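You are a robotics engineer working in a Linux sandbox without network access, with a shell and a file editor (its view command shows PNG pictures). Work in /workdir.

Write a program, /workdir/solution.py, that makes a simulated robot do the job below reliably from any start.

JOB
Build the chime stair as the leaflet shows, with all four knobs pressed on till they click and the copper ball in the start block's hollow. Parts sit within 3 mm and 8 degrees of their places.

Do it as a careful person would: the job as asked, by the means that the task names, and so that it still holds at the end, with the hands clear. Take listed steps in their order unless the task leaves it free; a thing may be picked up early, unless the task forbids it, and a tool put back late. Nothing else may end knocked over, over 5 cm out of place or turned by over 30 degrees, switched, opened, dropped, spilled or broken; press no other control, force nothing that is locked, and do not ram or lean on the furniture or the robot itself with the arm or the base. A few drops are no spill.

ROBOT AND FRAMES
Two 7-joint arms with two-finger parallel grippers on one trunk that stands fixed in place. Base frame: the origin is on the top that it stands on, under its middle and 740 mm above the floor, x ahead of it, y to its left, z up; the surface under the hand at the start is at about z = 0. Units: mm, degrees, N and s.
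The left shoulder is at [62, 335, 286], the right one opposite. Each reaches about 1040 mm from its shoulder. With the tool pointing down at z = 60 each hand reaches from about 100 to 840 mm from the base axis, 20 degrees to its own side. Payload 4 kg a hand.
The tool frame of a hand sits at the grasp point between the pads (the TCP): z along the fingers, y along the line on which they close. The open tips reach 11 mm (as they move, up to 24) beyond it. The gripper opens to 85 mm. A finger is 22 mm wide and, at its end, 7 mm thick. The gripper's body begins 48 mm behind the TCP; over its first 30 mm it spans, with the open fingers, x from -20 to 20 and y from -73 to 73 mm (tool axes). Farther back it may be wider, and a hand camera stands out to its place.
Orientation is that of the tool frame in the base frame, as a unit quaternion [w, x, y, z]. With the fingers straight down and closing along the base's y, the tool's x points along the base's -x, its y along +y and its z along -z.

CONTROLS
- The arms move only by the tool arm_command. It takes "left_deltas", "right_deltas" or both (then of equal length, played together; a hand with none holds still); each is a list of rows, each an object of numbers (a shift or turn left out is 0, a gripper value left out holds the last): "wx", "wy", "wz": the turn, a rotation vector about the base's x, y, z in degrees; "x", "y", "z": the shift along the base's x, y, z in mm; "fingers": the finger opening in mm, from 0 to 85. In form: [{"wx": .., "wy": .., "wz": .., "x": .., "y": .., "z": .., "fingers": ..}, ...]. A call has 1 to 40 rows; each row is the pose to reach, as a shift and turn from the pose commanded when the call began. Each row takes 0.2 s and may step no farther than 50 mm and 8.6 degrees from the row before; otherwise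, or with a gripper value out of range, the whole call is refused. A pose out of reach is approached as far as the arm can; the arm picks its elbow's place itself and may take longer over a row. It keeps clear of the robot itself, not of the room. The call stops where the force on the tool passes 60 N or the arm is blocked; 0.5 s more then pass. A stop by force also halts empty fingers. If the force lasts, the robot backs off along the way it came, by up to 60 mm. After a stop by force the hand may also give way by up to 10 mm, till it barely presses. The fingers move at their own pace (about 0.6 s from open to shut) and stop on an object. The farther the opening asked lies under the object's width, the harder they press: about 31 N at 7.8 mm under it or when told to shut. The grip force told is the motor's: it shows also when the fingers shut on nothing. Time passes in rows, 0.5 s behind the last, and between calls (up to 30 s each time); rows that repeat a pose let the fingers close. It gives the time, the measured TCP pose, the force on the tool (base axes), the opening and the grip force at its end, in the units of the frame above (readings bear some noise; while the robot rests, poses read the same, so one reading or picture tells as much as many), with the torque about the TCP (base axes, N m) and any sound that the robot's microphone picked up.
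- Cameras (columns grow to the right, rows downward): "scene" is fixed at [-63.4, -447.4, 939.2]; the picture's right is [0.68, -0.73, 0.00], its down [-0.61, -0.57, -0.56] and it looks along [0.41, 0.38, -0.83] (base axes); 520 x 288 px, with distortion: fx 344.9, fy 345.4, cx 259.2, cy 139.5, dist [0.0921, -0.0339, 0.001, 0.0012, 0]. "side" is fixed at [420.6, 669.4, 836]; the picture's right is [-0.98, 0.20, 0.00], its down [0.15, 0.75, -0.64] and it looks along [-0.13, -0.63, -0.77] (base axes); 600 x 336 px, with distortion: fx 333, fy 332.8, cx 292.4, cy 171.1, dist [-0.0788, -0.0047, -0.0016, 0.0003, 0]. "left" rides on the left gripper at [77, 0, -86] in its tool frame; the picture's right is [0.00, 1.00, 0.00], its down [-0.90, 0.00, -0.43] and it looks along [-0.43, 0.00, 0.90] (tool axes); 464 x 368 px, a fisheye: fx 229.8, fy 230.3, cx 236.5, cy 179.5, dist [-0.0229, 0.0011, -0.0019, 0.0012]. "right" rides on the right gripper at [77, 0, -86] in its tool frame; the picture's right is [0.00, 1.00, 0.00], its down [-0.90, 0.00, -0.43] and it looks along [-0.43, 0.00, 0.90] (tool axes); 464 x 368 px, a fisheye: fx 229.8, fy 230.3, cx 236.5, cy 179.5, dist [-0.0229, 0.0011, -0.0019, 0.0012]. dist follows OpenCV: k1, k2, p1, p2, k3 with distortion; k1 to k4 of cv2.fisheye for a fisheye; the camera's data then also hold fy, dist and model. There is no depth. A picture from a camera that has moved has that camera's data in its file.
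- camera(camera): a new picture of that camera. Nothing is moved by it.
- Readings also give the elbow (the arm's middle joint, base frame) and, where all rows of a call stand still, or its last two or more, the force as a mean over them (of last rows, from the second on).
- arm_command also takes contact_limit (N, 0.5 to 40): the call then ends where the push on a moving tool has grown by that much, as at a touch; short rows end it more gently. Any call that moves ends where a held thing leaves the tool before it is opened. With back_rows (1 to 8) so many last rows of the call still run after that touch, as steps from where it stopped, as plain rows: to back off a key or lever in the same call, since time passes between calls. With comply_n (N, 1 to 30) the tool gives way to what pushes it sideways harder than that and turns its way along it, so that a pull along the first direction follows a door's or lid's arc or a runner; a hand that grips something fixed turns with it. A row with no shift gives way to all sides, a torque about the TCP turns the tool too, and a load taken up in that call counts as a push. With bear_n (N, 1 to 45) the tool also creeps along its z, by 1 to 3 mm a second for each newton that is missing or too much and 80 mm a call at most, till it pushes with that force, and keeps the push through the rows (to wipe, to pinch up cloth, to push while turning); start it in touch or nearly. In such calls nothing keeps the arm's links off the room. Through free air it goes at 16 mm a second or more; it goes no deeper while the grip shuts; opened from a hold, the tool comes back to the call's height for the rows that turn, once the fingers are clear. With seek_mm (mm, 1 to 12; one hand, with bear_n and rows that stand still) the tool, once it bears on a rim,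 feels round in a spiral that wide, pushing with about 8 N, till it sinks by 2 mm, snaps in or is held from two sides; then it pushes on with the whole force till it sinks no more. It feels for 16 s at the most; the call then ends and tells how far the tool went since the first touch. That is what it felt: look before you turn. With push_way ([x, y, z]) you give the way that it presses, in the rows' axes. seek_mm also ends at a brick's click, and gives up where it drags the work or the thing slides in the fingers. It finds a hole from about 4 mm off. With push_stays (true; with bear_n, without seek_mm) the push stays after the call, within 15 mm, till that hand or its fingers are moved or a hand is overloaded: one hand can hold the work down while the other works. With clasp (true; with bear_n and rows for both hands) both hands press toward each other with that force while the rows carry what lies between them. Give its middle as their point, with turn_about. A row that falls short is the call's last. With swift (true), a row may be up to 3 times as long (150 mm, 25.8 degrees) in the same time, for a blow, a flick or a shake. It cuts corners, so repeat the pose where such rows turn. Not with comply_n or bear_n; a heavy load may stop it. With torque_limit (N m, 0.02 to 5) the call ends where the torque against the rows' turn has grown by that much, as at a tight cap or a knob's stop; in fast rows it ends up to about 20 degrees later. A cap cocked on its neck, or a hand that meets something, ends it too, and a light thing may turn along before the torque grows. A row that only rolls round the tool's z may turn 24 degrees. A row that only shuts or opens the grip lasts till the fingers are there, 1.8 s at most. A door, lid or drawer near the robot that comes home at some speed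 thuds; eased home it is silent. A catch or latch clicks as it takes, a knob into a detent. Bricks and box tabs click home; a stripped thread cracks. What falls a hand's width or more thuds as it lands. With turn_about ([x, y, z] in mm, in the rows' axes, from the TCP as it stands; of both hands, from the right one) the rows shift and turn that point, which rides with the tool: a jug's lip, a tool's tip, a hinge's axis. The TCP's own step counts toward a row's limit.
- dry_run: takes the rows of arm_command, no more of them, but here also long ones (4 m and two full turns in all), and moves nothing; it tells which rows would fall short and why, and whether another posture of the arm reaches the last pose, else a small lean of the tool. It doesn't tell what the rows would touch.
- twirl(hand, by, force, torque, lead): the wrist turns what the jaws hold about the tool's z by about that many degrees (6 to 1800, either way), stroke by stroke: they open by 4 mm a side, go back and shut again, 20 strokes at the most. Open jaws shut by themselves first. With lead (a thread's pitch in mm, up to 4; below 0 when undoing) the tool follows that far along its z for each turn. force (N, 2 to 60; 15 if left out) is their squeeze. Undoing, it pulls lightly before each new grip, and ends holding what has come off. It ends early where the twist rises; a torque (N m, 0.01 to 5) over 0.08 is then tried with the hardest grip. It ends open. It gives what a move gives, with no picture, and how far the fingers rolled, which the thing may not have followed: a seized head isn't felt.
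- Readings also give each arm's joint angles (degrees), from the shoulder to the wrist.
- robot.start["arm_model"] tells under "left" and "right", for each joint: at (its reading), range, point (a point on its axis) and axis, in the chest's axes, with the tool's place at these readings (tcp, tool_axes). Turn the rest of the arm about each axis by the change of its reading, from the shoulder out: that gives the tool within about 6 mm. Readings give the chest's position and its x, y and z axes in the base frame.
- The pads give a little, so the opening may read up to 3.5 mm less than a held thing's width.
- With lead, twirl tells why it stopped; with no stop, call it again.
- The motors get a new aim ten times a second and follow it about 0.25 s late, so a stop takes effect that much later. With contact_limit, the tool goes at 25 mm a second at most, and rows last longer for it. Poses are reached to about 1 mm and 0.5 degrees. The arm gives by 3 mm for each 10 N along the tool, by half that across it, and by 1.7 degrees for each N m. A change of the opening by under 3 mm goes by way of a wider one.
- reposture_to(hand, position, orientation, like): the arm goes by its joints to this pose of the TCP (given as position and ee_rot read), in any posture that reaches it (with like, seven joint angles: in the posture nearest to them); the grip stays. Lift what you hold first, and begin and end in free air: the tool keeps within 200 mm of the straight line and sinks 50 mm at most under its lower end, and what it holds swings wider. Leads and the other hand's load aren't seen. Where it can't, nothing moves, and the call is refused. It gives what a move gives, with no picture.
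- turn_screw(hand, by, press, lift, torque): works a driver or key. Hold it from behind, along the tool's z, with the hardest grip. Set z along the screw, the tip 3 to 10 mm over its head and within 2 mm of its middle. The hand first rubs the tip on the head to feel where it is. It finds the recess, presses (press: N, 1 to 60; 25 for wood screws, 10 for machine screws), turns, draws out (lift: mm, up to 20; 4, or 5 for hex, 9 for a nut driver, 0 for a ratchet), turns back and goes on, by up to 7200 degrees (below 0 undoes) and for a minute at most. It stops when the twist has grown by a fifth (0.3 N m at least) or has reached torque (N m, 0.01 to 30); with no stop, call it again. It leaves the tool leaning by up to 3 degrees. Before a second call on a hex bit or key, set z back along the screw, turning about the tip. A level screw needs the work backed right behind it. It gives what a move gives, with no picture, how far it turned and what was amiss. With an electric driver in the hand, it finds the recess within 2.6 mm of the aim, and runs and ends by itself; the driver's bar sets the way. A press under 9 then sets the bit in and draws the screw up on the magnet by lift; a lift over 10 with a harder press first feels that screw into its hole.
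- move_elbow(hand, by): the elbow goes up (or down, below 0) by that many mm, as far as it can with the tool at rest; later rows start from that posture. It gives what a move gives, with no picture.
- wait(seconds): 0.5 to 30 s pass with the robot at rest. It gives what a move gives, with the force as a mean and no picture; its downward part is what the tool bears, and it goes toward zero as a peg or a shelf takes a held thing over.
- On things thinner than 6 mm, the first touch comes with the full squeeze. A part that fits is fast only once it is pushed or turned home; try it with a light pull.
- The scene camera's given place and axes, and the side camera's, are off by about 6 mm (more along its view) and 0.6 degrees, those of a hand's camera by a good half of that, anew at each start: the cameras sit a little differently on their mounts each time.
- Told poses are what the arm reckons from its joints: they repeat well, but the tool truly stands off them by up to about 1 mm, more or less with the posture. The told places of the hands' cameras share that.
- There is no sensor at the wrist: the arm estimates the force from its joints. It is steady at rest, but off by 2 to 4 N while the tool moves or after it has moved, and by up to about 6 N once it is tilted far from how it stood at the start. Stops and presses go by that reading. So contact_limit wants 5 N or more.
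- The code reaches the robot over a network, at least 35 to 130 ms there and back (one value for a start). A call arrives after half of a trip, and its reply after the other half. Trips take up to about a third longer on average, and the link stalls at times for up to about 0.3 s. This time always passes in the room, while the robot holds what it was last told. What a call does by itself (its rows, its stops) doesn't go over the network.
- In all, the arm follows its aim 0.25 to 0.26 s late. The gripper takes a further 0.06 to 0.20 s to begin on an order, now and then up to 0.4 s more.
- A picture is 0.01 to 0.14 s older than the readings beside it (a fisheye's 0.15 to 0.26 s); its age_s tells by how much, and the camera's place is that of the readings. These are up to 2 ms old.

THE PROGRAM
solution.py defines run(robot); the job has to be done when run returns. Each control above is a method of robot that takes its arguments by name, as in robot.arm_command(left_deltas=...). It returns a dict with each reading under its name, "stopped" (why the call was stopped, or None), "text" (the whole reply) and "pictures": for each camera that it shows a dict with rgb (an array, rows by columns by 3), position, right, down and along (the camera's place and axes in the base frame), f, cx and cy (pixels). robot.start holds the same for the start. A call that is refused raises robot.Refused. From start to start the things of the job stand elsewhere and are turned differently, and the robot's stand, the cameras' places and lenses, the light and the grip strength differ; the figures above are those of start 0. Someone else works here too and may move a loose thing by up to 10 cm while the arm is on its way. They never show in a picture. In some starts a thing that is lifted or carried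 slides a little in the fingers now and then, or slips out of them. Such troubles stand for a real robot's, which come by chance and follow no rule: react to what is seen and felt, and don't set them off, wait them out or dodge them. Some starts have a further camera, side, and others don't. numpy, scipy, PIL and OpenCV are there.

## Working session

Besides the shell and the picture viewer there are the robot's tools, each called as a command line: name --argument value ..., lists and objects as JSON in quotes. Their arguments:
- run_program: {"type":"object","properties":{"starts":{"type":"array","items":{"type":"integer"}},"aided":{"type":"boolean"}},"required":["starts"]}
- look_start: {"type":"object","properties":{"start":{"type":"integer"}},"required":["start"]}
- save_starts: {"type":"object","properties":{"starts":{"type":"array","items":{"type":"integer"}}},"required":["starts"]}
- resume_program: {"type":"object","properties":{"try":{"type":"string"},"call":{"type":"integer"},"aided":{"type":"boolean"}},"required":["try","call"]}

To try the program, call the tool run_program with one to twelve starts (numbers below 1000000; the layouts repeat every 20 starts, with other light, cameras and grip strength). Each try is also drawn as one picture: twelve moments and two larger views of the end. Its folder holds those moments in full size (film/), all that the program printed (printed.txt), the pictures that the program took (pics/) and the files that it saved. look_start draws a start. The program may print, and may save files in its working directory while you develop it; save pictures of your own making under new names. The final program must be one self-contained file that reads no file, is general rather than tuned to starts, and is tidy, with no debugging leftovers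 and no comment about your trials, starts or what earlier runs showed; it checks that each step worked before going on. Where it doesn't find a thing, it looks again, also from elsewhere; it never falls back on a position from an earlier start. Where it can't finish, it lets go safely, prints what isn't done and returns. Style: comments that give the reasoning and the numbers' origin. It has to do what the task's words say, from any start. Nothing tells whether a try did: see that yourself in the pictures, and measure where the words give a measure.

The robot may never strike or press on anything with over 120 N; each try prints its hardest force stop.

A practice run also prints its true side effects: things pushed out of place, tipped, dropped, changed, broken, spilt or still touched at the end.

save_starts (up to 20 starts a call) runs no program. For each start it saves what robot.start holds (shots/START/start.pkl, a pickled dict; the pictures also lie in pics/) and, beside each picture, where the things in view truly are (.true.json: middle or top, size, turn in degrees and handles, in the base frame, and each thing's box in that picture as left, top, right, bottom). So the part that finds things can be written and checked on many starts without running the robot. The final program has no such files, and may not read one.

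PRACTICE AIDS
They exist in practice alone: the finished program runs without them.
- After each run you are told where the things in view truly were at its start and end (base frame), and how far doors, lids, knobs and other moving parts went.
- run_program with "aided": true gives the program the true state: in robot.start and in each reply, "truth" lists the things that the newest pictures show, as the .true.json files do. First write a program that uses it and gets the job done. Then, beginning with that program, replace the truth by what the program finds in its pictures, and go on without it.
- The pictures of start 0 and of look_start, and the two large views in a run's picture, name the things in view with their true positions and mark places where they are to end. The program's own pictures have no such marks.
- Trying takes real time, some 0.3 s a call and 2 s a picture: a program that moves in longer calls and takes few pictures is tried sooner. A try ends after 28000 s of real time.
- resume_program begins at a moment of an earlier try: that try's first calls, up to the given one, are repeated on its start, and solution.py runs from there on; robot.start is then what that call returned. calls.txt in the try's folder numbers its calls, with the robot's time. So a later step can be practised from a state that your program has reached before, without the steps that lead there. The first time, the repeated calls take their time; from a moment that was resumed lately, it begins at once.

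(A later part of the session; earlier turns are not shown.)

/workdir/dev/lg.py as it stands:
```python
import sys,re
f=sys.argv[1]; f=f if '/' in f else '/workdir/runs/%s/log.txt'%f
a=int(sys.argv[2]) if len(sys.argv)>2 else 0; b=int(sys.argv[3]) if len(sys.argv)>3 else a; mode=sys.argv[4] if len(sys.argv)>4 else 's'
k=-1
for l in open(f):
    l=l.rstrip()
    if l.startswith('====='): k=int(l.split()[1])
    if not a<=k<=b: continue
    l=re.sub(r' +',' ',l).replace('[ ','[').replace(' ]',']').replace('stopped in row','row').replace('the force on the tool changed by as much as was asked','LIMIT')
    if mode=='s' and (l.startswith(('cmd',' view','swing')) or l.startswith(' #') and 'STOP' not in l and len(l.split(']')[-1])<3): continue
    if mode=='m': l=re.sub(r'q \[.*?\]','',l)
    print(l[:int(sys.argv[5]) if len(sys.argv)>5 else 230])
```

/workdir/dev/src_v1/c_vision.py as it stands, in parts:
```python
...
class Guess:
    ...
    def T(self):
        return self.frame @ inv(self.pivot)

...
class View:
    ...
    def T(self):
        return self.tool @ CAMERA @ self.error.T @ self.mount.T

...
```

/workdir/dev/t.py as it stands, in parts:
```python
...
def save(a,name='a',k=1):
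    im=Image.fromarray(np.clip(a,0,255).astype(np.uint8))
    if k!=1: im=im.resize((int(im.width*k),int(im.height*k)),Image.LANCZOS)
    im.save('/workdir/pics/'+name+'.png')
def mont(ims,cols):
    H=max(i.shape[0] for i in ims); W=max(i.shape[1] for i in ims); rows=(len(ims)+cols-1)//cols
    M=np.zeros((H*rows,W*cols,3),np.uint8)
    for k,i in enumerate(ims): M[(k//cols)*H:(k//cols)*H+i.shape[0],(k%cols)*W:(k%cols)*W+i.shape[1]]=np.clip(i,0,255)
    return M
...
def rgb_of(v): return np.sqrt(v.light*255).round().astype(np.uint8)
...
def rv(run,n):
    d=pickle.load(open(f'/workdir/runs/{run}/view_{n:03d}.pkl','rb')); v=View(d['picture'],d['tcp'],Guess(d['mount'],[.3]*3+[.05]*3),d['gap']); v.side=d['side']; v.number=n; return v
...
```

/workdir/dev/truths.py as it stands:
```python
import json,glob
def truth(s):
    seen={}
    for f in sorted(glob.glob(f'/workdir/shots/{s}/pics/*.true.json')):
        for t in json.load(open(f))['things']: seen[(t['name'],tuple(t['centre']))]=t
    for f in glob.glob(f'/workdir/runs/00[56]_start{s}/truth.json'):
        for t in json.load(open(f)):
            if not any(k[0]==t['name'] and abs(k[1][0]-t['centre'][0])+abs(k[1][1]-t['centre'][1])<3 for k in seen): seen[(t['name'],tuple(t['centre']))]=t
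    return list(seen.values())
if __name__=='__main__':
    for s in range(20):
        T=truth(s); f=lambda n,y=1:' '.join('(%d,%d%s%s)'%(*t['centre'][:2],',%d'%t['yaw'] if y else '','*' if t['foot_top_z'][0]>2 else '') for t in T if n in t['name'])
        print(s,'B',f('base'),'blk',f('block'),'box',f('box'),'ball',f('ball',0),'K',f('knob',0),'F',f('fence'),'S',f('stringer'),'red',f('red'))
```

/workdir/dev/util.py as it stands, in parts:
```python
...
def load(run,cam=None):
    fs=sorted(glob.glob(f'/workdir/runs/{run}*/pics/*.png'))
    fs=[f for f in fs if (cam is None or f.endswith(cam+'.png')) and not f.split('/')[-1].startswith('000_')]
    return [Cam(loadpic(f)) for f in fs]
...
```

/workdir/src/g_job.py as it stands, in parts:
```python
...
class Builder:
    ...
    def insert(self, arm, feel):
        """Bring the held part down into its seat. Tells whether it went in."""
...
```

```bash
cd /workdir; for s in 23 25 26 28 30; do echo "=== $s"; grep -n -B14 -A12 "slipped" runs/011_start$s/log.txt | sed -E 's/ +/ /g; s/q \[[^]]*\]//' | cut -c1-210 | grep -v "^--$" | head -70; done
```

```text
=== 23
467-cmd 2 [ 0.24 -0.13 -4.24 -0.22 -0.08 0.08] None {}
468- #220 t427/1027 l [274.9 424. 58.9] F [ 0.7 -0.5 -0.3] gap 34.8  
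469-cmd 8 [ 0.04 -0.03 -20.74 -0.27 -0.32 0.13] None {'contact_limit': 10}
470- #221 t430/1029 l [274.6 423.6 38.1] F [1. 0.8 0.5] gap 34.8  
471-cmd 2 [0. 0. 0. 0. 0. 0.] 14 {}
472- #222 t432/1031 l [275.2 423.7 38.2] F [0.6 0.7 0.5] gap 22.0  
473-cmd 5 [ 0. 0. 16. 0. 0. 0.] None {}
474- #223 t433/1032 l [275.1 423.7 54.7] F [ 1. 0.4 -1.4] gap 22.0  
475-cmd 6 [ 0. 0. 111.4 0. 0. 0. ] None {}
476- #224 t435/1035 l [275.3 423.2 165.9] F [ 0.2 -0.4 -1.7] gap 22.0  
477-swing [279. 23. 166.] -92 [ 61. 28. 0. 100. 8. 65. 27.]
478- #225 t438/1037 l [355.9 207.4 167.9] F [ 0.2 1.2 -0.4] gap 13.7  STOP stopped (left hand): the held thing left the tool; the commanded pose is now the measured heard: thud | stopped (left hand): the held t
479- #226 t439/1038 l [356. 208.3 167.9] F [ 0.7 0.2 -0.1] gap 13.7  
480- view 43
481:TROUBLE orange bar it slipped out of the fingers
482-look_round 352.1011115527289 212.43835176952112
483-cmd 1 [0. 0. 0. 0. 0. 0.] 85 {}
484- #228 t440/1041 l [356. 208.3 167.9] F [0.7 0.4 0.1] gap 85.2  
485-swing [352. 212. 210.] 68 [ 22. 8. 0. 117. 0. 54. -90.]
486- #229 t446/1045 l [352.4 212.4 210.1] F [ 1.6 0.5 -0.1] gap 85.2  
487- #230 t448/1046 l [352.3 212.5 209.9] F [ 1.9 0.4 -0.5] gap 85.2  
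488- view 44
489-swing [412. 152. 210.] 63 [ 27. 18. 0. 104. -0. 58. -90.]
490- #232 t449/1048 l [412.2 152.3 209.3] F [1. 0.4 0.3] gap 85.2  
491- #233 t450/1050 l [412.1 152.7 209.7] F [ 1.3 0.2 -0.3] gap 85.2  
492- view 45
493-swing [352. 212. 210.] 68 [ 22. 8. 0. 117. 0. 54. -90.]
647- view 59
648-sight start block 0.8 [ 0.2 -0.04 -0.13 -0.05 -0.1 0.11] [460.21 -17.93 0.51 0.05 -0.26 -97.07]
649-cmd 2 [ 0.18 -0.04 -3.38 0.27 0.21 0.33] None {}
650- #310 t567/1196 r [459.9 -17.7 110.2] F [-0.2 0.3 -0.3] gap 62.8  
651-cmd 13 [ 0.08 -0.04 -34.88 -0.24 -0.42 -0.17] None {'contact_limit': 10}
652- #311 t570/1200 r [460.1 -17.5 75.1] F [ 1.3 2.5 -0.4] gap 62.8  
653-cmd 2 [0. 0. 0. 0. 0. 0.] 42 {}
654- #312 t572/1202 r [460. -17.5 75.3] F [ 0.8 1.9 -1.2] gap 50.1  
655-cmd 5 [ 0. 0. 16. 0. 0. 0.] None {}
656- #313 t574/1204 r [459.9 -17.9 91. ] F [ 0.8 0.6 -3.1] gap 50.1  
657-cmd 6 [ 0. 0. 123.99 0. 0. 0. ] None {}
658- #314 t576/1208 r [460.2 -17.5 215.5] F [ 0.2 0.1 -1.9] gap 39.3  heard: thud
659- #315 t577/1209 r [460.2 -17.5 214.8] F [ 0.5 0.2 -1.8] gap 42.0  
660- view 60
661:TROUBLE start block it slipped out of the fingers
662-look_round 460.5949592184883 -17.950341057786588
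663-cmd 1 [0. 0. 0. 0. 0. 0.] 85 {}
664- #317 t578/1212 r [460.2 -17.5 214.8] F [ 0.8 0.4 -1.8] gap 85.2  
665-swing [461. -18. 210.] -52 [ 38. 31. 0. 82. -0. 67. -90.]
666- #318 t586/1220 r [460.6 -17.6 210.2] F [ 0.3 1.2 -0.8] gap 85.2  
667- #319 t587/1222 r [460.7 -17.7 210.3] F [ 0.4 1.3 -0.9] gap 85.2  
668- view 61
669-swing [521. -78. 210.] -61 [ 29. 34. 0. 78. 0. 68. -90.]
670- #321 t588/1226 r [520.3 -78.3 209.7] F [-0.5 1.7 -1. ] gap 85.2  
671- #322 t589/1227 r [520.1 -77.9 209.8] F [-0.8 1.9 -1.4] gap 85.2  
672- view 62
673-swing [461. -18. 210.] -52 [ 38. 31. 0. 82. -0. 67. -90.]
=== 25
956-cmd 2 [ 0.06 -0.32 -3.16 -0.13 -0.1 -0.22] None {}
957- #454 t842/1583 r [ 430.3 -345.9 87.6] F [-0.3 -0.3 -0.4] gap 20.6  
958-cmd 11 [ 0.16 -0.22 -27.26 -0.13 0. 0.31] None {'contact_limit': 10}
959- #455 t845/1585 r [ 430.4 -346.2 60.2] F [ 0.4 1. -0.3] gap 20.6  
960-cmd 2 [0. 0. 0. 0. 0. 0.] 0 {}
961- #456 t846/1587 r [ 430.4 -346.2 60.2] F [ 0.4 1. -0.5] gap 8.0  
962-cmd 5 [ 0. 0. 16. 0. 0. 0.] None {}
963- #457 t848/1589 r [ 431.3 -346.2 75.9] F [-0.4 0.3 -2.1] gap 8.0  
964-cmd 6 [ 0. 0. 114.29 0. 0. 0. ] None {}
965- #458 t849/1591 r [ 430.6 -346.4 190. ] F [ 1.2 -0.9 -2.9] gap 8.0  
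966-swing [286. -41. 190.] 90 [ 52. 16. 0. 111. 0. 53. 37.]
967- #459 t852/1595 r [332.7 -82.3 190.2] F [-0.3 -1.6 -0.9] gap 0.0  STOP stopped (right hand): the held thing left the tool; the commanded pose is now the measured stopped (right hand): the held thing left th
968- #460 t853/1596 r [333.5 -83.2 190. ] F [-0.4 -0.9 -1.1] gap 0.0  
969- view 78
970:TROUBLE fence it slipped out of the fingers
971-look_round 332.88934923245796 -95.82931168970671
972-cmd 1 [0. 0. 0. 0. 0. 0.] 85 {}
973- #462 t855/1598 r [333.4 -83.2 190. ] F [-0.4 -0.7 -1. ] gap 85.0  
974-swing [333. -96. 210.] -49 [ 41. 14. 0. 110. 0. 56. -90.]
975- #463 t862/1604 r [333. -95.5 210.3] F [ 0.8 -0.3 -0.5] gap 85.0  
976- #464 t863/1605 r [333. -95.5 210.2] F [ 0.6 -0.1 -0.4] gap 85.0  
977- view 79
978-swing [ 393. -156. 210.] -62 [ 28. 15. 0. 108. -0. 57. -90.]
979- #466 t865/1608 r [ 393.2 -156.1 210.3] F [-0.1 0.6 -1.2] gap 85.0  
980- #467 t866/1609 r [ 392.9 -155.8 210.5] F [ 0.6 0.1 -1.1] gap 85.0  
981- view 80
982-swing [333. -96. 210.] -49 [ 41. 14. 0. 110. 0. 56. -90.]
=== 26
967-cmd 2 [-0.56 0.35 -3.42 -0.19 -0.09 0.33] None {}
968- #458 t845/1588 l [ 128.2 -239.1 48. ] F [-0.4 0.3 0. ] gap 27.6  
969-cmd 8 [ 0.14 -0.65 -20.12 -0.22 -0.14 0.26] None {'contact_limit': 10}
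970- #459 t847/1590 l [ 128.8 -239.4 28.5] F [-0.3 0.7 0.3] gap 27.6  
971-cmd 2 [0. 0. 0. 0. 0. 0.] 7 {}
972- #460 t848/1592 l [ 128.5 -239.5 28.5] F [-1. 0.5 1. ] gap 14.9  
973-cmd 5 [ 0. 0. 16. 0. 0. 0.] None {}
974- #461 t850/1594 l [ 128.6 -239.8 44.8] F [ 0.2 0.9 -0.5] gap 14.9  
975-cmd 6 [ 0. 0. 123.65 0. 0. 0. ] None {}
976- #462 t852/1597 l [ 128.4 -239.9 168.1] F [-0.3 1.5 -0.4] gap 14.9  
977-swing [331. 38. 171.] -40 [46. 31. 0. 93. -2. 71. -5.]
978- #463 t854/1601 l [ 177.1 -201.6 164.8] F [ 0.4 0.9 -0.2] gap 7.2  STOP stopped (left hand): the held thing left the tool; the commanded pose is now the measured heard: thud | stopped (left hand): the held 
979- #464 t855/1602 l [ 175.1 -202.1 164.8] F [-0.3 0.5 -0.1] gap 7.2  
980- view 81
981:TROUBLE knob it slipped out of the fingers
982-look_round 172.58007281882962 -204.2631604019221
983-cmd 1 [0. 0. 0. 0. 0. 0.] 85 {}
984- #466 t856/1604 l [ 175.1 -202.1 164.7] F [-0.7 1. 0.1] gap 85.2  
985-swing [370. 400. 260.] -90 [-13. 5. 0. 111. 0. 64. 103.]
986- #467 t867/1614 l [370.2 400. 259.6] F [-0.7 0. -0.9] gap 85.2  
987-swing [ 173. -204. 210.] -42 [ 48. -13. 0. 137. -0. 56. -90.]
988- #468 t877/1624 r [ 172.3 -204.3 210.2] F [ 0.9 -1.4 -0.4] gap 84.7  
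989- #469 t878/1625 r [ 172.3 -204.3 210.2] F [ 0.9 -1.5 -0.4] gap 84.7  
990- view 82
991-swing [ 233. -264. 210.] -69 [ 21. -10. 0. 135. -0. 55. -90.]
992- #471 t880/1627 r [ 232.6 -264.4 210. ] F [-0.7 -1.8 -0.8] gap 84.7  
993- #472 t882/1628 r [ 232.4 -264.2 210. ] F [-0.9 -1.9 -0.7] gap 84.7  
=== 28
203-cmd 2 [ 0.19 -0.71 -3.82 0.04 -0.05 -0.15] None {}
204- #94 t232/776 l [240.4 387.5 52.6] F [ 0.3 0.7 -0.4] gap 35.2  
205-cmd 8 [ -0.21 0.79 -20.72 -0. -0.07 -0.05] None {'contact_limit': 10}
206- #95 t234/779 l [240.5 389.4 32. ] F [ 0. 0.4 -0.2] gap 35.2  
207-cmd 2 [-0.21 -0.78 -0.08 0. 0. 0. ] None {}
208- #96 t235/780 l [240.1 388.2 32.2] F [0.9 0.3 1.6] gap 35.2  
209-cmd 2 [0. 0. 0. 0. 0. 0.] 14 {}
210- #97 t237/782 l [240.1 388.3 32.2] F [0.4 0.4 1.2] gap 21.9  
211-cmd 5 [ 0. 0. 16. 0. 0. 0.] None {}
212- #98 t239/784 l [240.1 388.3 47.9] F [ 0.4 0.1 -2. ] gap 21.9  
213-cmd 6 [ 0. 0. 118.21 0. 0. 0. ] None {}
214- #99 t241/786 l [240.3 388. 166.1] F [-1.4 0.7 -0.4] gap 13.9  STOP stopped in row 6 (left hand): the held thing left the tool; the commanded pose is now the 
215- #100 t242/787 l [240.2 388. 166. ] F [-1. 0.5 -0.7] gap 13.9  
216- view 23
217:TROUBLE purple bar it slipped out of the fingers
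218-look_round 236.044162706387 387.67299105212385
219-cmd 1 [0. 0. 0. 0. 0. 0.] 85 {}
220- #102 t243/790 l [240.2 388. 166. ] F [-1.1 0.8 -0.3] gap 85.2  
221-swing [236. 388. 210.] 108 [-18. -10. 0. 135. 0. 55. -90.]
222- #103 t249/796 l [235.8 387.5 210. ] F [ 0.4 0.3 -0.6] gap 84.8  
223- #104 t250/797 l [235.8 387.5 210. ] F [ 0.9 0.8 -0.5] gap 84.8  
224- view 24
225-swing [296. 328. 210.] 89 [ 1. -2. 0. 129. -0. 54. -90.]
226- #106 t252/800 l [296.6 327.9 210.1] F [ 0.8 0.8 -0.6] gap 84.8  
227- #107 t253/801 l [296.1 327.9 209.9] F [-0.4 -0.5 0.2] gap 84.8  
228- view 25
229-swing [236. 388. 210.] 108 [-18. -10. 0. 135. 0. 55. -90.]
=== 30
615- view 55
616-sight start block 0.63 [ 0.08 0.45 -0.02 -0.05 -0.12 0.35] [178.25 30.6 0.69 0.5 0.08 175.6 ]
617-cmd 2 [ 0.08 -0.84 -3.2 0.06 0.19 0.59] None {}
618- #289 t520/1136 l [178.9 31. 110. ] F [ 0.3 -1.1 -0.4] gap 62.7  
619-cmd 13 [ -0.22 -0.34 -34.5 -0.4 -0. -0.27] None {'contact_limit': 10}
620- #290 t523/1139 l [178.2 30.2 75.7] F [-0.4 0.4 1. ] gap 62.7  
621-cmd 2 [0. 0. 0. 0. 0. 0.] 42 {}
622- #291 t525/1142 l [178.2 29.9 75.9] F [-1.2 0.6 0.6] gap 50.1  
623-cmd 5 [ 0. 0. 16. 0. 0. 0.] None {}
624- #292 t526/1145 l [178.1 30.3 91.9] F [-0.5 -0.8 -1.5] gap 50.1  
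625-cmd 6 [ 0. 0. 123.63 0. 0. 0. ] None {}
626- #293 t529/1148 l [178.5 30.8 215.7] F [ 0.4 -0.7 -1.3] gap 42.3  STOP stopped in row 6 (left hand): the held thing left the tool; the commanded pose is now the 
627- #294 t530/1149 l [178.5 30.8 215.6] F [ 0.2 -0.6 -1.3] gap 42.3  
628- view 56
629:TROUBLE start block it slipped out of the fingers
630-look_round 178.59360960472637 30.026983660364035
631-cmd 1 [0. 0. 0. 0. 0. 0.] 85 {}
632- #296 t532/1152 l [178.5 30.8 215.7] F [ 0.3 -0.4 -1.3] gap 85.2  
633-swing [370. 577. 260.] -90 [-39. 15. 0. 98. 0. 67. 129.]
634- #297 t542/1162 l [370.1 576.6 259.5] F [-1.9 0.5 -0.4] gap 85.2  
635-swing [179. 30. 210.] -18 [ 72. 16. 0. 107. 0. 57. -90.]
636- #298 t552/1171 r [178.1 30.4 210.1] F [0. 1.5 2.4] gap 85.2  
637- #299 t553/1172 r [178.3 30.2 210.2] F [-0.1 1.5 1.8] gap 85.2  
638- view 57
639-swing [239. -30. 210.] -31 [ 59. 12. 0. 112. -0. 56. -90.]
640- #301 t554/1176 r [238.7 -30.5 210.4] F [0.4 0.3 0.7] gap 85.2  
641- #302 t555/1177 r [238.3 -30.1 210.3] F [1. 1.5 1. ] gap 85.2  
```

```bash
cd /workdir; python3 - <<'E'
import sys; sys.path.insert(0,'dev')
from t import *
ims=[]
for run,ns in (('011_start23',(60,61,62)),('011_start30',(56,57,58)),('011_start25',(78,79,80)),('011_start28',(23,24,25)),('011_start26',(81,82,83))):
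    for n in ns:
        im=rgb_of(rv(run,n)); cv2.putText(im,run[-2:]+':'+str(n),(4,16),0,.6,(255,0,255),2); ims.append(im)
save(mont(ims[:9],3),'a'); save(mont(ims[9:],3),'b')
E
```

```text
(no output)
```

View /workdir/pics/a.png

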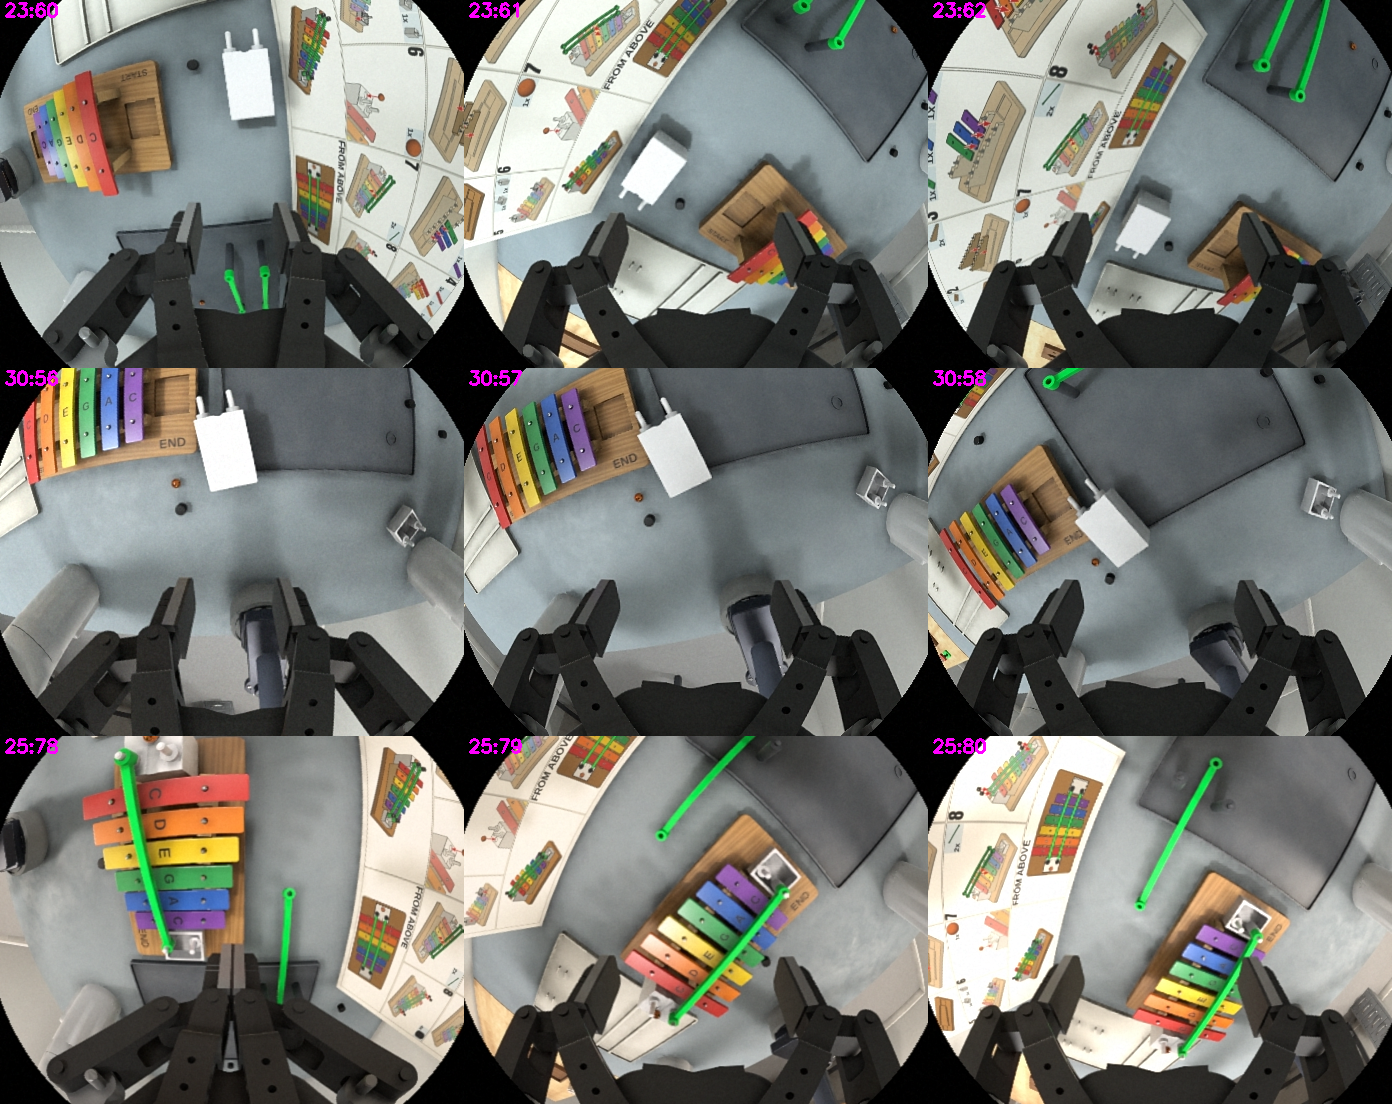

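View /workdir/pics/b.png

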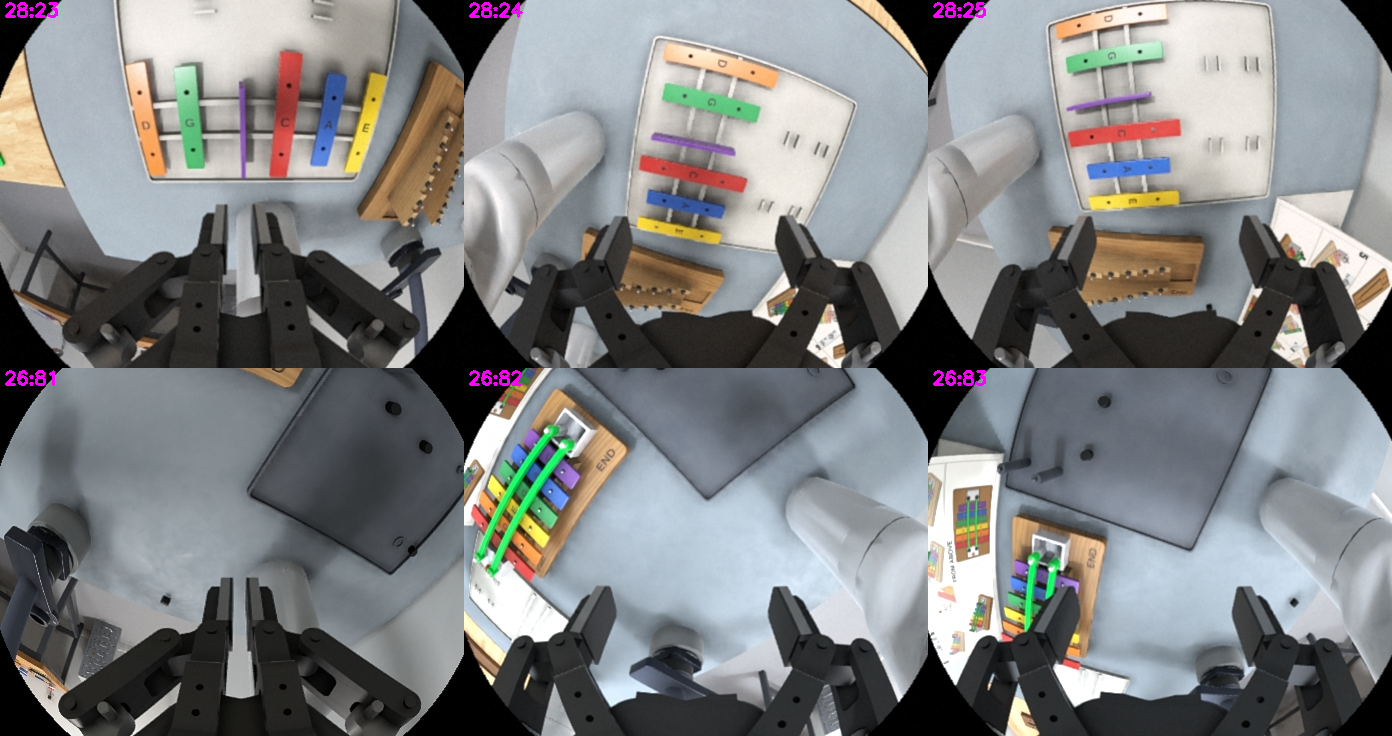

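```bash
cd /workdir
python3 dev/lg.py 011_start24 10 10 s 200 | head -20; python3 dev/lg.py 011_start20 10 10 s 200 | head -50; grep -h "refused" runs/011_start25/log.txt | cut -c1-400; grep -B6 "refused" runs/011_start25/log.txt | cut -c1-200 | head -8; cat shots/$(ls shots | head -1)/pics/*left.true.json | head -c 1500
```

```text
===== 10 ball call 325 t 617.9
plan ball left 8.4 [-0.69 3.94 27.49 137.88 -115.72 -0.] (3.2, -4, 0) None
sight ball 0.0 [0. 0. 0. 0. 0. 0.] [249.98 87.47 4.19 -0. 0. 0.01]
spot ball
find [] next [(0.43)]
TROUBLE ball it is not where it was
spot ball
find [] next [(0.0)]
spot ball
find [] next [(0.27)]
spot ball
find [] next [(0.43)]
spot ball
find [] next [(0.0)]
spot ball
find [] next [(0.0)]
spot ball
find [((0.72), [305.7, -247.4, -0.0], 0.0)] next [(0.0)]
TROUBLE ball the hand has no room for it
TROUBLE ball the hand has no room for it
===== 10 ball call 325 t 627.9
plan ball left 2.4 [0. 0. 25.69 180. -0.8 -0.] (5.0, 0, 0) None
sight ball 0.75 [-0.13 0.13 -0.01 -0. -0. -0.] [389.21 -241.75 4.06 -0. -0. -0.03]
 #331 t643/1289 l [388.8 -242.2 63.3] F [0. -1. 0.5] gap 26.1 q [60 61 1 51 -1 68 -59] left hand out of reach, approached as far as the arm can: row 20 (row 20: the arm would meet the other arm; short
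sight ball 0.71 [-0.56 -0.27 -0.03 0. -0. 0.] [388.66 -242.03 4.04 0. -0. -0.03]
 #334 t645/1292 l [388.8 -242.2 63.2] F [-0.2 -0.7 0.6] gap 26.1 q [60 61 1 51 -1 68 -59] left hand out of reach, approached as far as the arm can: row 1 (row 1: the arm would meet the other arm; shor
 #335 t646/1293 l [388.8 -242.2 63.2] F [-0.2 -0.7 0.6] gap 26.1 q [60 61 1 51 -1 68 -59] left hand out of reach, approached as far as the arm can: row 2 (row 2: the arm would meet the other arm; shor
 #336 t647/1294 l [388.8 -242.2 63.2] F [-0.1 -0.9 0.5] gap 26.1 q [60 61 1 51 -1 68 -59] left hand out of reach, approached as far as the arm can: row 1 (row 1: the arm would meet the other arm; shor
 #337 t648/1295 l [388.8 -242.2 63.2] F [0. -0.9 0.5] gap 26.1 q [60 61 1 51 -1 68 -59] left hand out of reach, approached as far as the arm can: row 1 (row 1: the arm would meet the other arm; short 
 #338 t649/1296 l [388.8 -242.2 63.2] F [0.1 -0.8 0.4] gap 26.1 q [60 61 1 51 -1 68 -59] left hand out of reach, approached as far as the arm can: row 1 (row 1: the arm would meet the other arm; short
 #339 t650/1297 l [388.8 -242.2 63.2] F [0.3 -1. 0.5] gap 26.1 q [60 61 1 51 -1 68 -59] left hand out of reach, approached as far as the arm can: row 1 (row 1: the arm would meet the other arm; short 
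TROUBLE ball the grip missed
plan ball right 2.7 [3.99 0.34 25.69 179.84 7.58 0.] (5.0, 4, 0) None
sight ball 0.75 [0.48 0.3 -0.02 -0. 0. -0.] [389.13 -241.72 4.02 -0. -0. -0.03]
sight ball 0.0 [0. 0. 0. -0. -0. -0.] [389.13 -241.72 4.02 -0. -0. -0.03]
spot ball
find [] next [(0.0)]
TROUBLE ball it is not where it was
spot ball
find [((0.75), [389.3, -241.6, 4.0], -0.0)] next [(0.0)]
spot ball
find [((0.75), [389.1, -241.6, 4.0], -0.0), ((0.53), [552.8, -66.9, 0.1], 0.0)] next [(0.4)]
plan ball right 3.7 [-4. 0.04 25.69 0.84 180. 0.] (5.0, 4, 0) None
sight ball 0.59 [-0.04 -3.44 0. 0. -0. -0.] [552.72 -70.3 0.1 -0. 0. -0.]
sight ball 0.11 [-1.35 0.47 -0.01 -0. -0. 0.] [551.36 -69.83 0.09 -0. -0. -0.]
spot ball
find [] next [(0.39)]
TROUBLE ball it is not where it was
spot ball
find [] next [(0.38)]
spot ball
find [((0.64), [389.0, -241.8, 4.0], -0.0)] next [(0.0)]
spot ball
find [] next [(0.39)]
spot ball
find [((0.69), [389.1, -241.1, 4.0], 0.0), ((0.52), [561.0, -66.0, 0.1], -0.0)] next [(0.41)]
spot ball
find [] next [(0.0)]
spot ball
find [] next [(0.0)]
spot ball
find [((0.75), [389.8, -241.7, 4.0], -0.0)] next [(0.0)]
spot ball
find [] next [(0.34)]
spot ball
find [] next [(0.07)]
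spot ball
find [] next [(0.0)]
spot ball
find [((0.75), [390.3, -242.0, 4.0], 0.0)] next [(0.18)]
TROUBLE green bar the robot refused a move (it found no way there; nothing moved)
inspect blue bar 0.86 [-0.65 -0.12 -0.13  0.01 -0.    0.04]
===== 4 green bar call 163 t 315.5
plan green bar right 0.6 [ -0.     0.    17.05 127.28 127.28   0.  ] (90, 0, 7) None
cmd 3 [ 0.    0.   29.32  0.    0.    0.  ] None {}
   #164 t317/889 r [269.2 -94.7 164.4] F [-2.1  0.1 -0.8] gap 34.6 q [ 55  11   4 125   4  42 -53]  
swing [235. 341. 163.] 0 [ 75.  64.   0.  25.   0.  91. -75.]
TROUBLE green bar the robot refused a move (it found no way there; nothing moved)
{"time_s": 0.0, "things": [{"name": "chime stair base", "centre": [325.0, -7.0, 11.0], "size": [270.0, 150.0, 22.0], "yaw": -85.0, "tilt": 0, "foot_top_z": [0.0, 22.0], "box": [104, -38, 295, 63]}, {"name": "stepped stringer", "centre": [410.0, 298.0, 42.0], "size": [162.0, 12.0, 76.0], "yaw": -91.0, "tilt": 0, "foot_top_z": [4.0, 80.0], "box": [329, 46, 423, 82]}, {"name": "stepped stringer", "centre": [464.0, 297.0, 42.0], "size": [162.0, 12.0, 76.0], "yaw": -91.0, "tilt": 0, "foot_top_z": [4.0, 80.0], "box": [330, 80, 419, 106]}, {"name": "start block", "centre": [484.0, -80.0, 53.0], "size": [44.0, 50.0, 106.0], "yaw": 5.0, "tilt": 0, "foot_top_z": [0.0, 107.0], "box": [128, 77, 181, 115]}, {"name": "end box", "centre": [187.0, -172.0, 25.0], "size": [42.0, 50.0, 50.0], "yaw": -176.0, "tilt": 0, "foot_top_z": [0.0, 50.0], "box": [92, -58, 147, -19]}, {"name": "red chime bar", "centre": [288.0, 274.0, 16.0], "size": [22.0, 150.0, 5.0], "yaw": -91.0, "tilt": 0, "foot_top_z": [13.0, 18.0], "box": [330, -38, 393, 46]}, {"name": "orange chime bar", "centre": [290.0, 424.0, 16.0], "size": [22.0, 142.0, 5.0], "yaw": -91.0, "tilt":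 0, "foot_top_z": [13.0, 18.0], "box": [384, -19, 447, 68]}, {"name": "yellow chime bar", "centre": [287.0, 174.0, 16.0], "size": [22.0, 134.0, 5.0], "yaw": -91.0, "tilt": 0, "foot_top_z": [13.0, 18.0], "box": [289, -43, 336, 26]}, {"name": "green chime bar", "centre": [289.0, 374.0, 16.0], "size": [22.0, 122.0, 5.0], "yaw": -91.0, "tilt": 0, "foot_top_
```

```bash
cd /workdir; awk '/===== 10/,/===== 11/' runs/011_start20/log.txt | grep -E "view|sight|find" | cut -c1-110 | head -24; awk '/===== 10/,/===== 11/' runs/011_start24/log.txt | grep -E "view|sight|find" | cut -c1-110 | head -20; python3 - <<'E'
import pickle,numpy as np
np.set_printoptions(suppress=True,precision=1)
for r in (20,24):
    d=pickle.load(open(f'runs/011_start{r}/state_10.pkl','rb')); print(d['base'][:2,3],np.degrees(np.arctan2(d['base'][1,0],d['base'][0,0])),[T[:3,3] for _,T in d['fixtures']],[T[:3,3] for _,T in d['trays']])
E
```

```text
   view 61
sight ball 0.75 [-0.13  0.13 -0.01 -0.   -0.   -0.  ] [ 389.21 -241.75    4.06   -0.     -0.     -0.03]
   view 62
sight ball 0.71 [-0.56 -0.27 -0.03  0.   -0.    0.  ] [ 388.66 -242.03    4.04    0.     -0.     -0.03]
   view 63
sight ball 0.75 [ 0.48  0.3  -0.02 -0.    0.   -0.  ] [ 389.13 -241.72    4.02   -0.     -0.     -0.03]
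   view 64
sight ball 0.0 [ 0.  0.  0. -0. -0. -0.] [ 389.13 -241.72    4.02   -0.     -0.     -0.03]
find [] next [(0.0)]
   view 65
find [((0.75), [389.3, -241.6, 4.0], -0.0)] next [(0.0)]
   view 66
find [((0.75), [389.1, -241.6, 4.0], -0.0), ((0.53), [552.8, -66.9, 0.1], 0.0)] next [(0.4)]
   view 67
sight ball 0.59 [-0.04 -3.44  0.    0.   -0.   -0.  ] [552.72 -70.3    0.1   -0.     0.    -0.  ]
   view 68
sight ball 0.11 [-1.35  0.47 -0.01 -0.   -0.    0.  ] [551.36 -69.83   0.09  -0.    -0.    -0.  ]
find [] next [(0.39)]
   view 69
find [] next [(0.38)]
   view 70
find [((0.64), [389.0, -241.8, 4.0], -0.0)] next [(0.0)]
   view 71
find [] next [(0.39)]
   view 61
sight ball 0.0 [0. 0. 0. 0. 0. 0.] [249.98  87.47   4.19  -0.     0.     0.01]
find [] next [(0.43)]
   view 62
find [] next [(0.0)]
   view 63
find [] next [(0.27)]
   view 64
find [] next [(0.43)]
   view 65
find [] next [(0.0)]
   view 66
find [] next [(0.0)]
   view 67
find [((0.72), [305.7, -247.4, -0.0], 0.0)] next [(0.0)]
[324.6  -7.4] -85.198218616056 [array([0., 0., 0.]), array([563.2,  12.7,   0. ]), array([ 750., -635.,    0.]), array([ 481.6, -310. ,   10.2]), array([ 427.6, -310. ,   10.3])] [array([349.1, 298.4,   0. ]), array([ 366. , -310.2,    0. ])]
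[ 320.7 -105.4] -90.24192381137495 [array([0., 0., 0.]), array([531.1, -69.9,   0. ]), array([ 725., -725.,    0.]), array([ 479.9, -411.3,   10.5]), array([ 425.8, -410.9,   10.6])] [array([341.6, 229.3,   0. ]), array([ 363. , -409.1,    0. ])]
```

```bash
cd /workdir; python3 - <<'E'
import sys; sys.path.insert(0,'dev')
from t import *
ims=[]
for run,ns in (('011_start20',(63,64,66,67)),('011_start24',(61,67))):
    for n in ns:
        im=rgb_of(rv(run,n)); cv2.putText(im,run[-2:]+':'+str(n),(4,16),0,.6,(255,0,255),2); ims.append(im)
save(mont(ims,3),'a')
E
grep -E "spot ball" -A2 runs/011_start24/log.txt | head -4 | cut -c1-200;  grep -E "spot ball" -A2 runs/011_start20/log.txt | head -4| cut -c1-200
```

```text
spot ball
find [((0.71), [250.0, 87.5, 4.2], 0.0), ((0.69), [288.1, 91.4, 4.2], 0.0), ((0.63), [305.7, -247.2, 0.3], -0.0), ((0.58), [307.7, 94.0, 4.2], 0.0)] next [(0.5)]
spot knob
--
spot ball
find [((0.91), [389.3, -241.9, 4.1], -0.0), ((0.52), [274.3, 170.6, 4.1], -0.0)] next [(0.5)]
spot knob
--
```

View /workdir/pics/a.png

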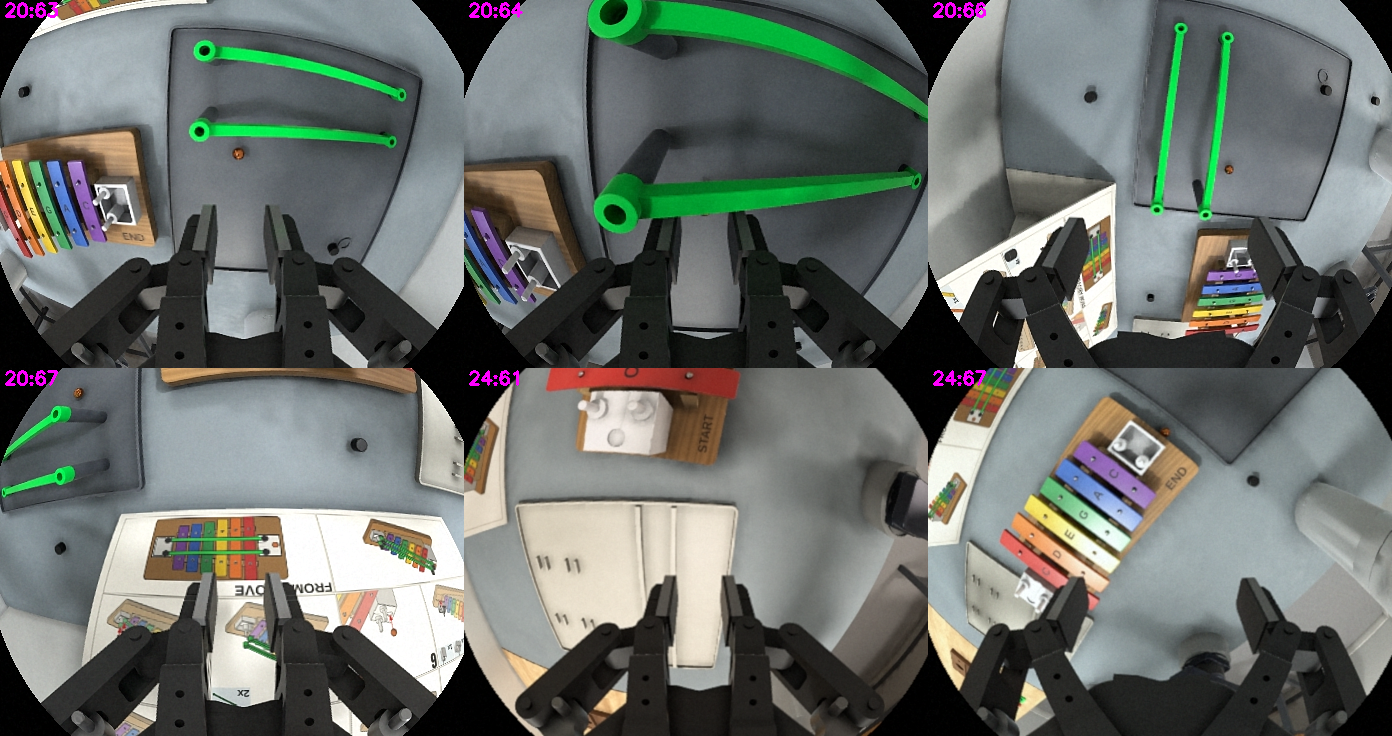

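```bash
cd /workdir; cat dev/truths.py; python3 - <<'E'
import sys; sys.path.insert(0,'dev')
from truths import truth
for s in range(20):
    t=truth(s)
    try:
        print(s,[(x['name'][:6],x['centre'],x['yaw']) for x in t if any(k in x['name'] for k in ('ball','base','tray','knob'))])
    except Exception as e: print(s,type(t),str(t)[:600]); break
E
cat runs/011_start24/printed.txt | tail -30 | cut -c1-300; cat dev/t_plan.py
```

```text
import json,glob
def truth(s):
    seen={}
    for f in sorted(glob.glob(f'/workdir/shots/{s}/pics/*.true.json')):
        for t in json.load(open(f))['things']: seen[(t['name'],tuple(t['centre']))]=t
    for f in glob.glob(f'/workdir/runs/00[56]_start{s}/truth.json'):
        for t in json.load(open(f)):
            if not any(k[0]==t['name'] and abs(k[1][0]-t['centre'][0])+abs(k[1][1]-t['centre'][1])<3 for k in seen): seen[(t['name'],tuple(t['centre']))]=t
    return list(seen.values())
if __name__=='__main__':
    for s in range(20):
        T=truth(s); f=lambda n,y=1:' '.join('(%d,%d%s%s)'%(*t['centre'][:2],',%d'%t['yaw'] if y else '','*' if t['foot_top_z'][0]>2 else '') for t in T if n in t['name'])
        print(s,'B',f('base'),'blk',f('block'),'box',f('box'),'ball',f('ball',0),'K',f('knob',0),'F',f('fence'),'S',f('stringer'),'red',f('red'))
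0 [('chime ', [325.0, -7.0, 11.0], -85.0), ('copper', [389.0, -242.0, 10.0], 158.0), ('push-o', [134.0, -411.0, 7.0], -176.0), ('push-o', [465.0, 58.0, 7.0], -57.0)]
1 [('chime ', [326.0, -7.0, 11.0], -91.0), ('copper', [339.0, -190.0, 10.0], -85.0), ('push-o', [523.0, -274.0, 7.0], 166.0), ('push-o', [430.0, -10.0, 7.0], 165.0), ('push-o', [399.0, -332.0, 11.0], 99.0), ('push-o', [258.0, -268.0, 11.0], -11.0)]
2 [('chime ', [241.0, 13.0, 11.0], -179.0), ('copper', [353.0, -399.0, 10.0], 82.0), ('push-o', [226.0, -257.0, 11.0], -13.0), ('push-o', [302.0, -362.0, 11.0], -130.0), ('push-o', [456.0, -21.0, 7.0], -152.0), ('push-o', [194.0, -164.0, 7.0], 168.0)]
3 [('chime ', [238.0, 30.0, 11.0], 178.0), ('copper', [340.0, -378.0, 10.0], -80.0), ('push-o', [421.0, 82.0, 7.0], -6.0), ('push-o', [175.0, -360.0, 7.0], 82.0), ('push-o', [177.0, -228.0, 7.0], -172.0)]
4 [('chime ', [320.0, -105.0, 11.0], -90.0), ('copper', [307.0, -246.0, 6.0], 14.0), ('push-o', [322.0, -433.0, 11.0], 40.0), ('push-o', [629.0, -420.0, 7.0], 97.0), ('push-o', [618.0, -384.0, 7.0], -58.0), ('push-o', [179.0, -277.0, 7.0], -104.0)]
5 [('chime ', [270.0, -55.0, 11.0], -90.0), ('copper', [136.0, -165.0, 6.0], 179.0), ('push-o', [321.0, -542.0, 7.0], 172.0), ('push-o', [160.0, -58.0, 7.0], 29.0), ('push-o', [536.0, -332.0, 7.0], -112.0), ('chime ', [296.0, 265.0, 7.0], -89.0)]
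6 [('chime ', [349.0, -55.0, 11.0], -86.0), ('copper', [195.0, -349.0, 10.0], -84.0), ('push-o', [226.0, -494.0, 11.0], -22.0), ('push-o', [342.0, -295.0, 11.0], 16.0)]
7 [('chime ', [345.0, -26.0, 11.0], 177.0), ('copper', [150.0, -513.0, 6.0], -153.0), ('push-o', [453.0, -166.0, 7.0], 84.0), ('push-o', [326.0, -409.0, 11.0], 93.0), ('push-o', [226.0, -538.0, 7.0], -52.0)]
8 [('chime ', [219.0, 93.0, 11.0], -4.0), ('copper', [112.0, -187.0, 6.0], 40.0), ('push-o', [395.0, -65.0, 7.0], 144.0), ('push-o', [208.0, -360.0, 11.0], -57.0), ('push-o', [174.0, -25.0, 7.0], 82.0), ('chime ', [297.0, 368.0, 7.0], -86.0), ('push-o', [253.0, -397.0, 11.0], 177.0)]
9 [('chime ', [228.0, 101.0, 11.0], 150.0), ('copper', [183.0, -77.0, 6.0], -5.0), ('push-o', [385.0, -198.0, 11.0], -60.0), ('push-o', [480.0, 149.0, 7.0], -48.0), ('push-o', [252.0, -413.0, 7.0], 4.0)]
10 [('chime ', [330.0, 197.0, 11.0], -94.0), ('copper', [212.0, 101.0, 6.0], 130.0), ('push-o', [332.0, -243.0, 11.0], 2.0), ('push-o', [490.0, 156.0, 7.0], 23.0), ('push-o', [177.0, 99.0, 7.0], -103.0)]
11 [('chime ', [330.0, 191.0, 11.0], 180.0), ('copper', [335.0, 9.0, 10.0], -169.0), ('push-o', [390.0, -25.0, 11.0], -105.0), ('push-o', [178.0, -94.0, 7.0], -179.0)]
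12 [('chime ', [329.0, 27.0, 11.0], -171.0), ('copper', [177.0, -162.0, 6.0], -140.0), ('push-o', [247.0, -477.0, 7.0], 26.0), ('push-o', [481.0, -135.0, 7.0], 48.0)]
13 [('chime ', [231.0, 19.0, 11.0], 1.0), ('copper', [383.0, -405.0, 10.0], -109.0), ('push-o', [615.0, -316.0, 7.0], 122.0), ('push-o', [362.0, -542.0, 7.0], 139.0), ('push-o', [374.0, -177.0, 11.0], 39.0), ('push-o', [171.0, -274.0, 7.0], 118.0), ('chime ', [346.0, 312.0, 7.0], -86.0)]
14 [('chime ', [279.0, -31.0, 11.0], -178.0), ('copper', [460.0, -73.0, 6.0], 162.0), ('push-o', [313.0, -337.0, 11.0], 57.0), ('push-o', [176.0, -284.0, 7.0], 107.0)]
15 [('chime ', [231.0, 109.0, 11.0], -17.0), ('copper', [397.0, -90.0, 10.0], -140.0), ('push-o', [191.0, -39.0, 7.0], 152.0), ('push-o', [303.0, -329.0, 11.0], 129.0)]
16 [('chime ', [240.0, 99.0, 11.0], 174.0), ('copper', [300.0, -237.0, 10.0], 32.0), ('push-o', [179.0, -96.0, 7.0], -178.0), ('push-o', [432.0, -82.0, 11.0], -96.0), ('chime ', [339.0, 385.0, 7.0], -85.0), ('push-o', [297.0, -405.0, 7.0], 53.0), ('push-o', [423.0, -13.0, 7.0], 143.0)]
17 [('chime ', [362.0, -118.0, 11.0], 149.0), ('copper', [211.0, -582.0, 6.0], 170.0), ('push-o', [175.0, -395.0, 7.0], -4.0), ('push-o', [298.0, -443.0, 11.0], -46.0), ('push-o', [184.0, -171.0, 7.0], 174.0)]
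18 [('chime ', [306.0, 50.0, 11.0], -26.0), ('copper', [394.0, -254.0, 10.0], 101.0), ('push-o', [381.0, -105.0, 7.0], -99.0), ('push-o', [470.0, -243.0, 7.0], 120.0), ('push-o', [258.0, -413.0, 11.0], 152.0), ('push-o', [595.0, -300.0, 7.0], 3.0)]
19 [('chime ', [341.0, -110.0, 11.0], -91.0), ('copper', [261.0, -598.0, 6.0], 68.0), ('push-o', [257.0, -526.0, 11.0], -21.0), ('push-o', [454.0, -241.0, 7.0], -86.0), ('push-o', [465.0, -118.0, 7.0], 55.0)]
The ball: it is not where it was.
The ball: the hand has no room for it.
The ball: the hand has no room for it.
The ball: the hand has no room for it.
The ball: the hand has no room for it.
The ball: the hand has no room for it.
The ball: the hand has no room for it.
The ball: the hand has no room for it.
Stopping: the ball could not be built in.
Not built in: ball, fence, fence, knob, knob, knob, knob
exec(open('/workdir/dev/t.py').read())
class Fake:
    def __init__(s,k): s.start=pickle.load(open(f'/workdir/shots/{k}/start.pkl','rb'))
def setup(k):
    b=Builder(Fake(k)); sc=b.scene; T=truth(k); used=[]
    at=lambda t,z:pose(*t['centre'][:2],z,wz=t['yaw'])
    get=lambda n:[t for t in T if n in t['name']]
    sc.base=at(get('base')[0],0); f=get('fence'); mid=pose(*(np.array(f[0]['centre'][:2])+f[1]['centre'][:2])/2,wz=f[0]['yaw'])
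    sc.trays.append((tray_shape(143,148.5,DARK),mid@pose(0,-89.5))); y0={8:50,18:50}.get(k,f[0]['centre'][1]+310); x0=683 if k in(5,6,8,18) else 733
    sc.corner=pose(x0,y0-633); sc.fixtures+=[(walls_shape(),sc.corner)]
    cal=pickle.load(open('/workdir/dev/cal.pkl','rb')); sc.fixtures.append((leaflet_shape(),levelled(cal[k][3],0) if k in cal else pose(x0-195,y0)))
    s=get('stringer'); sc.trays.append((pale_tray_shape(),pose(*(np.array(s[0]['centre'][:2])+s[1]['centre'][:2])/2,wz=s[0]['yaw'])@pose(0,-88.5)))
    for p in sc.parts:
        for t in get(p.name.replace(' bar',' chime')):
            if not any(t is u for u in used):
                used.append(t); p.T=at(t,p.waits_at or sc.floor(at(t,0)))
                if isinstance(p,Fence): sc.fixtures.append((fence_stand_shape(),p.T))
                break
    return b
if __name__=='__main__':
  for k in [int(a) for a in sys.argv[1:]]:
    b=setup(k); out=[]; t0=time.time()
    for p in b.scene.parts:
        if p.T is not None:
            t=time.time(); tag=''
            try:
                pl,T=b.plan(p); b.busy=pl.arm
                if T is not None: tag='D(%d,%d)'%tuple(T[:2,3])
            except Trouble as e: out.append(p.name+' FAIL '+str(e)); pl=None
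            if pl:
                lean=round(math.degrees(math.acos(np.clip(-pl.take.T[2,2],-1,1))))
                if tag or pl.cost>3.5 or lean and not isinstance(p,Bar): out.append('%s %s%.0f%s%s%s%s'%(p.name,pl.arm.side[0],pl.cost,' lean%d'%lean if lean else '',pl.take.tag if isinstance(p,Round) else '',tag,' %.0fs'%(time.time()-t) if time.time()-t>3 else ''))
        p.takes=[(None,None,p.T)]; p.seat=p.target(); p.T=None
    print(k,'%.0fs'%(time.time()-t0),' | '.join(out),flush=True)
```

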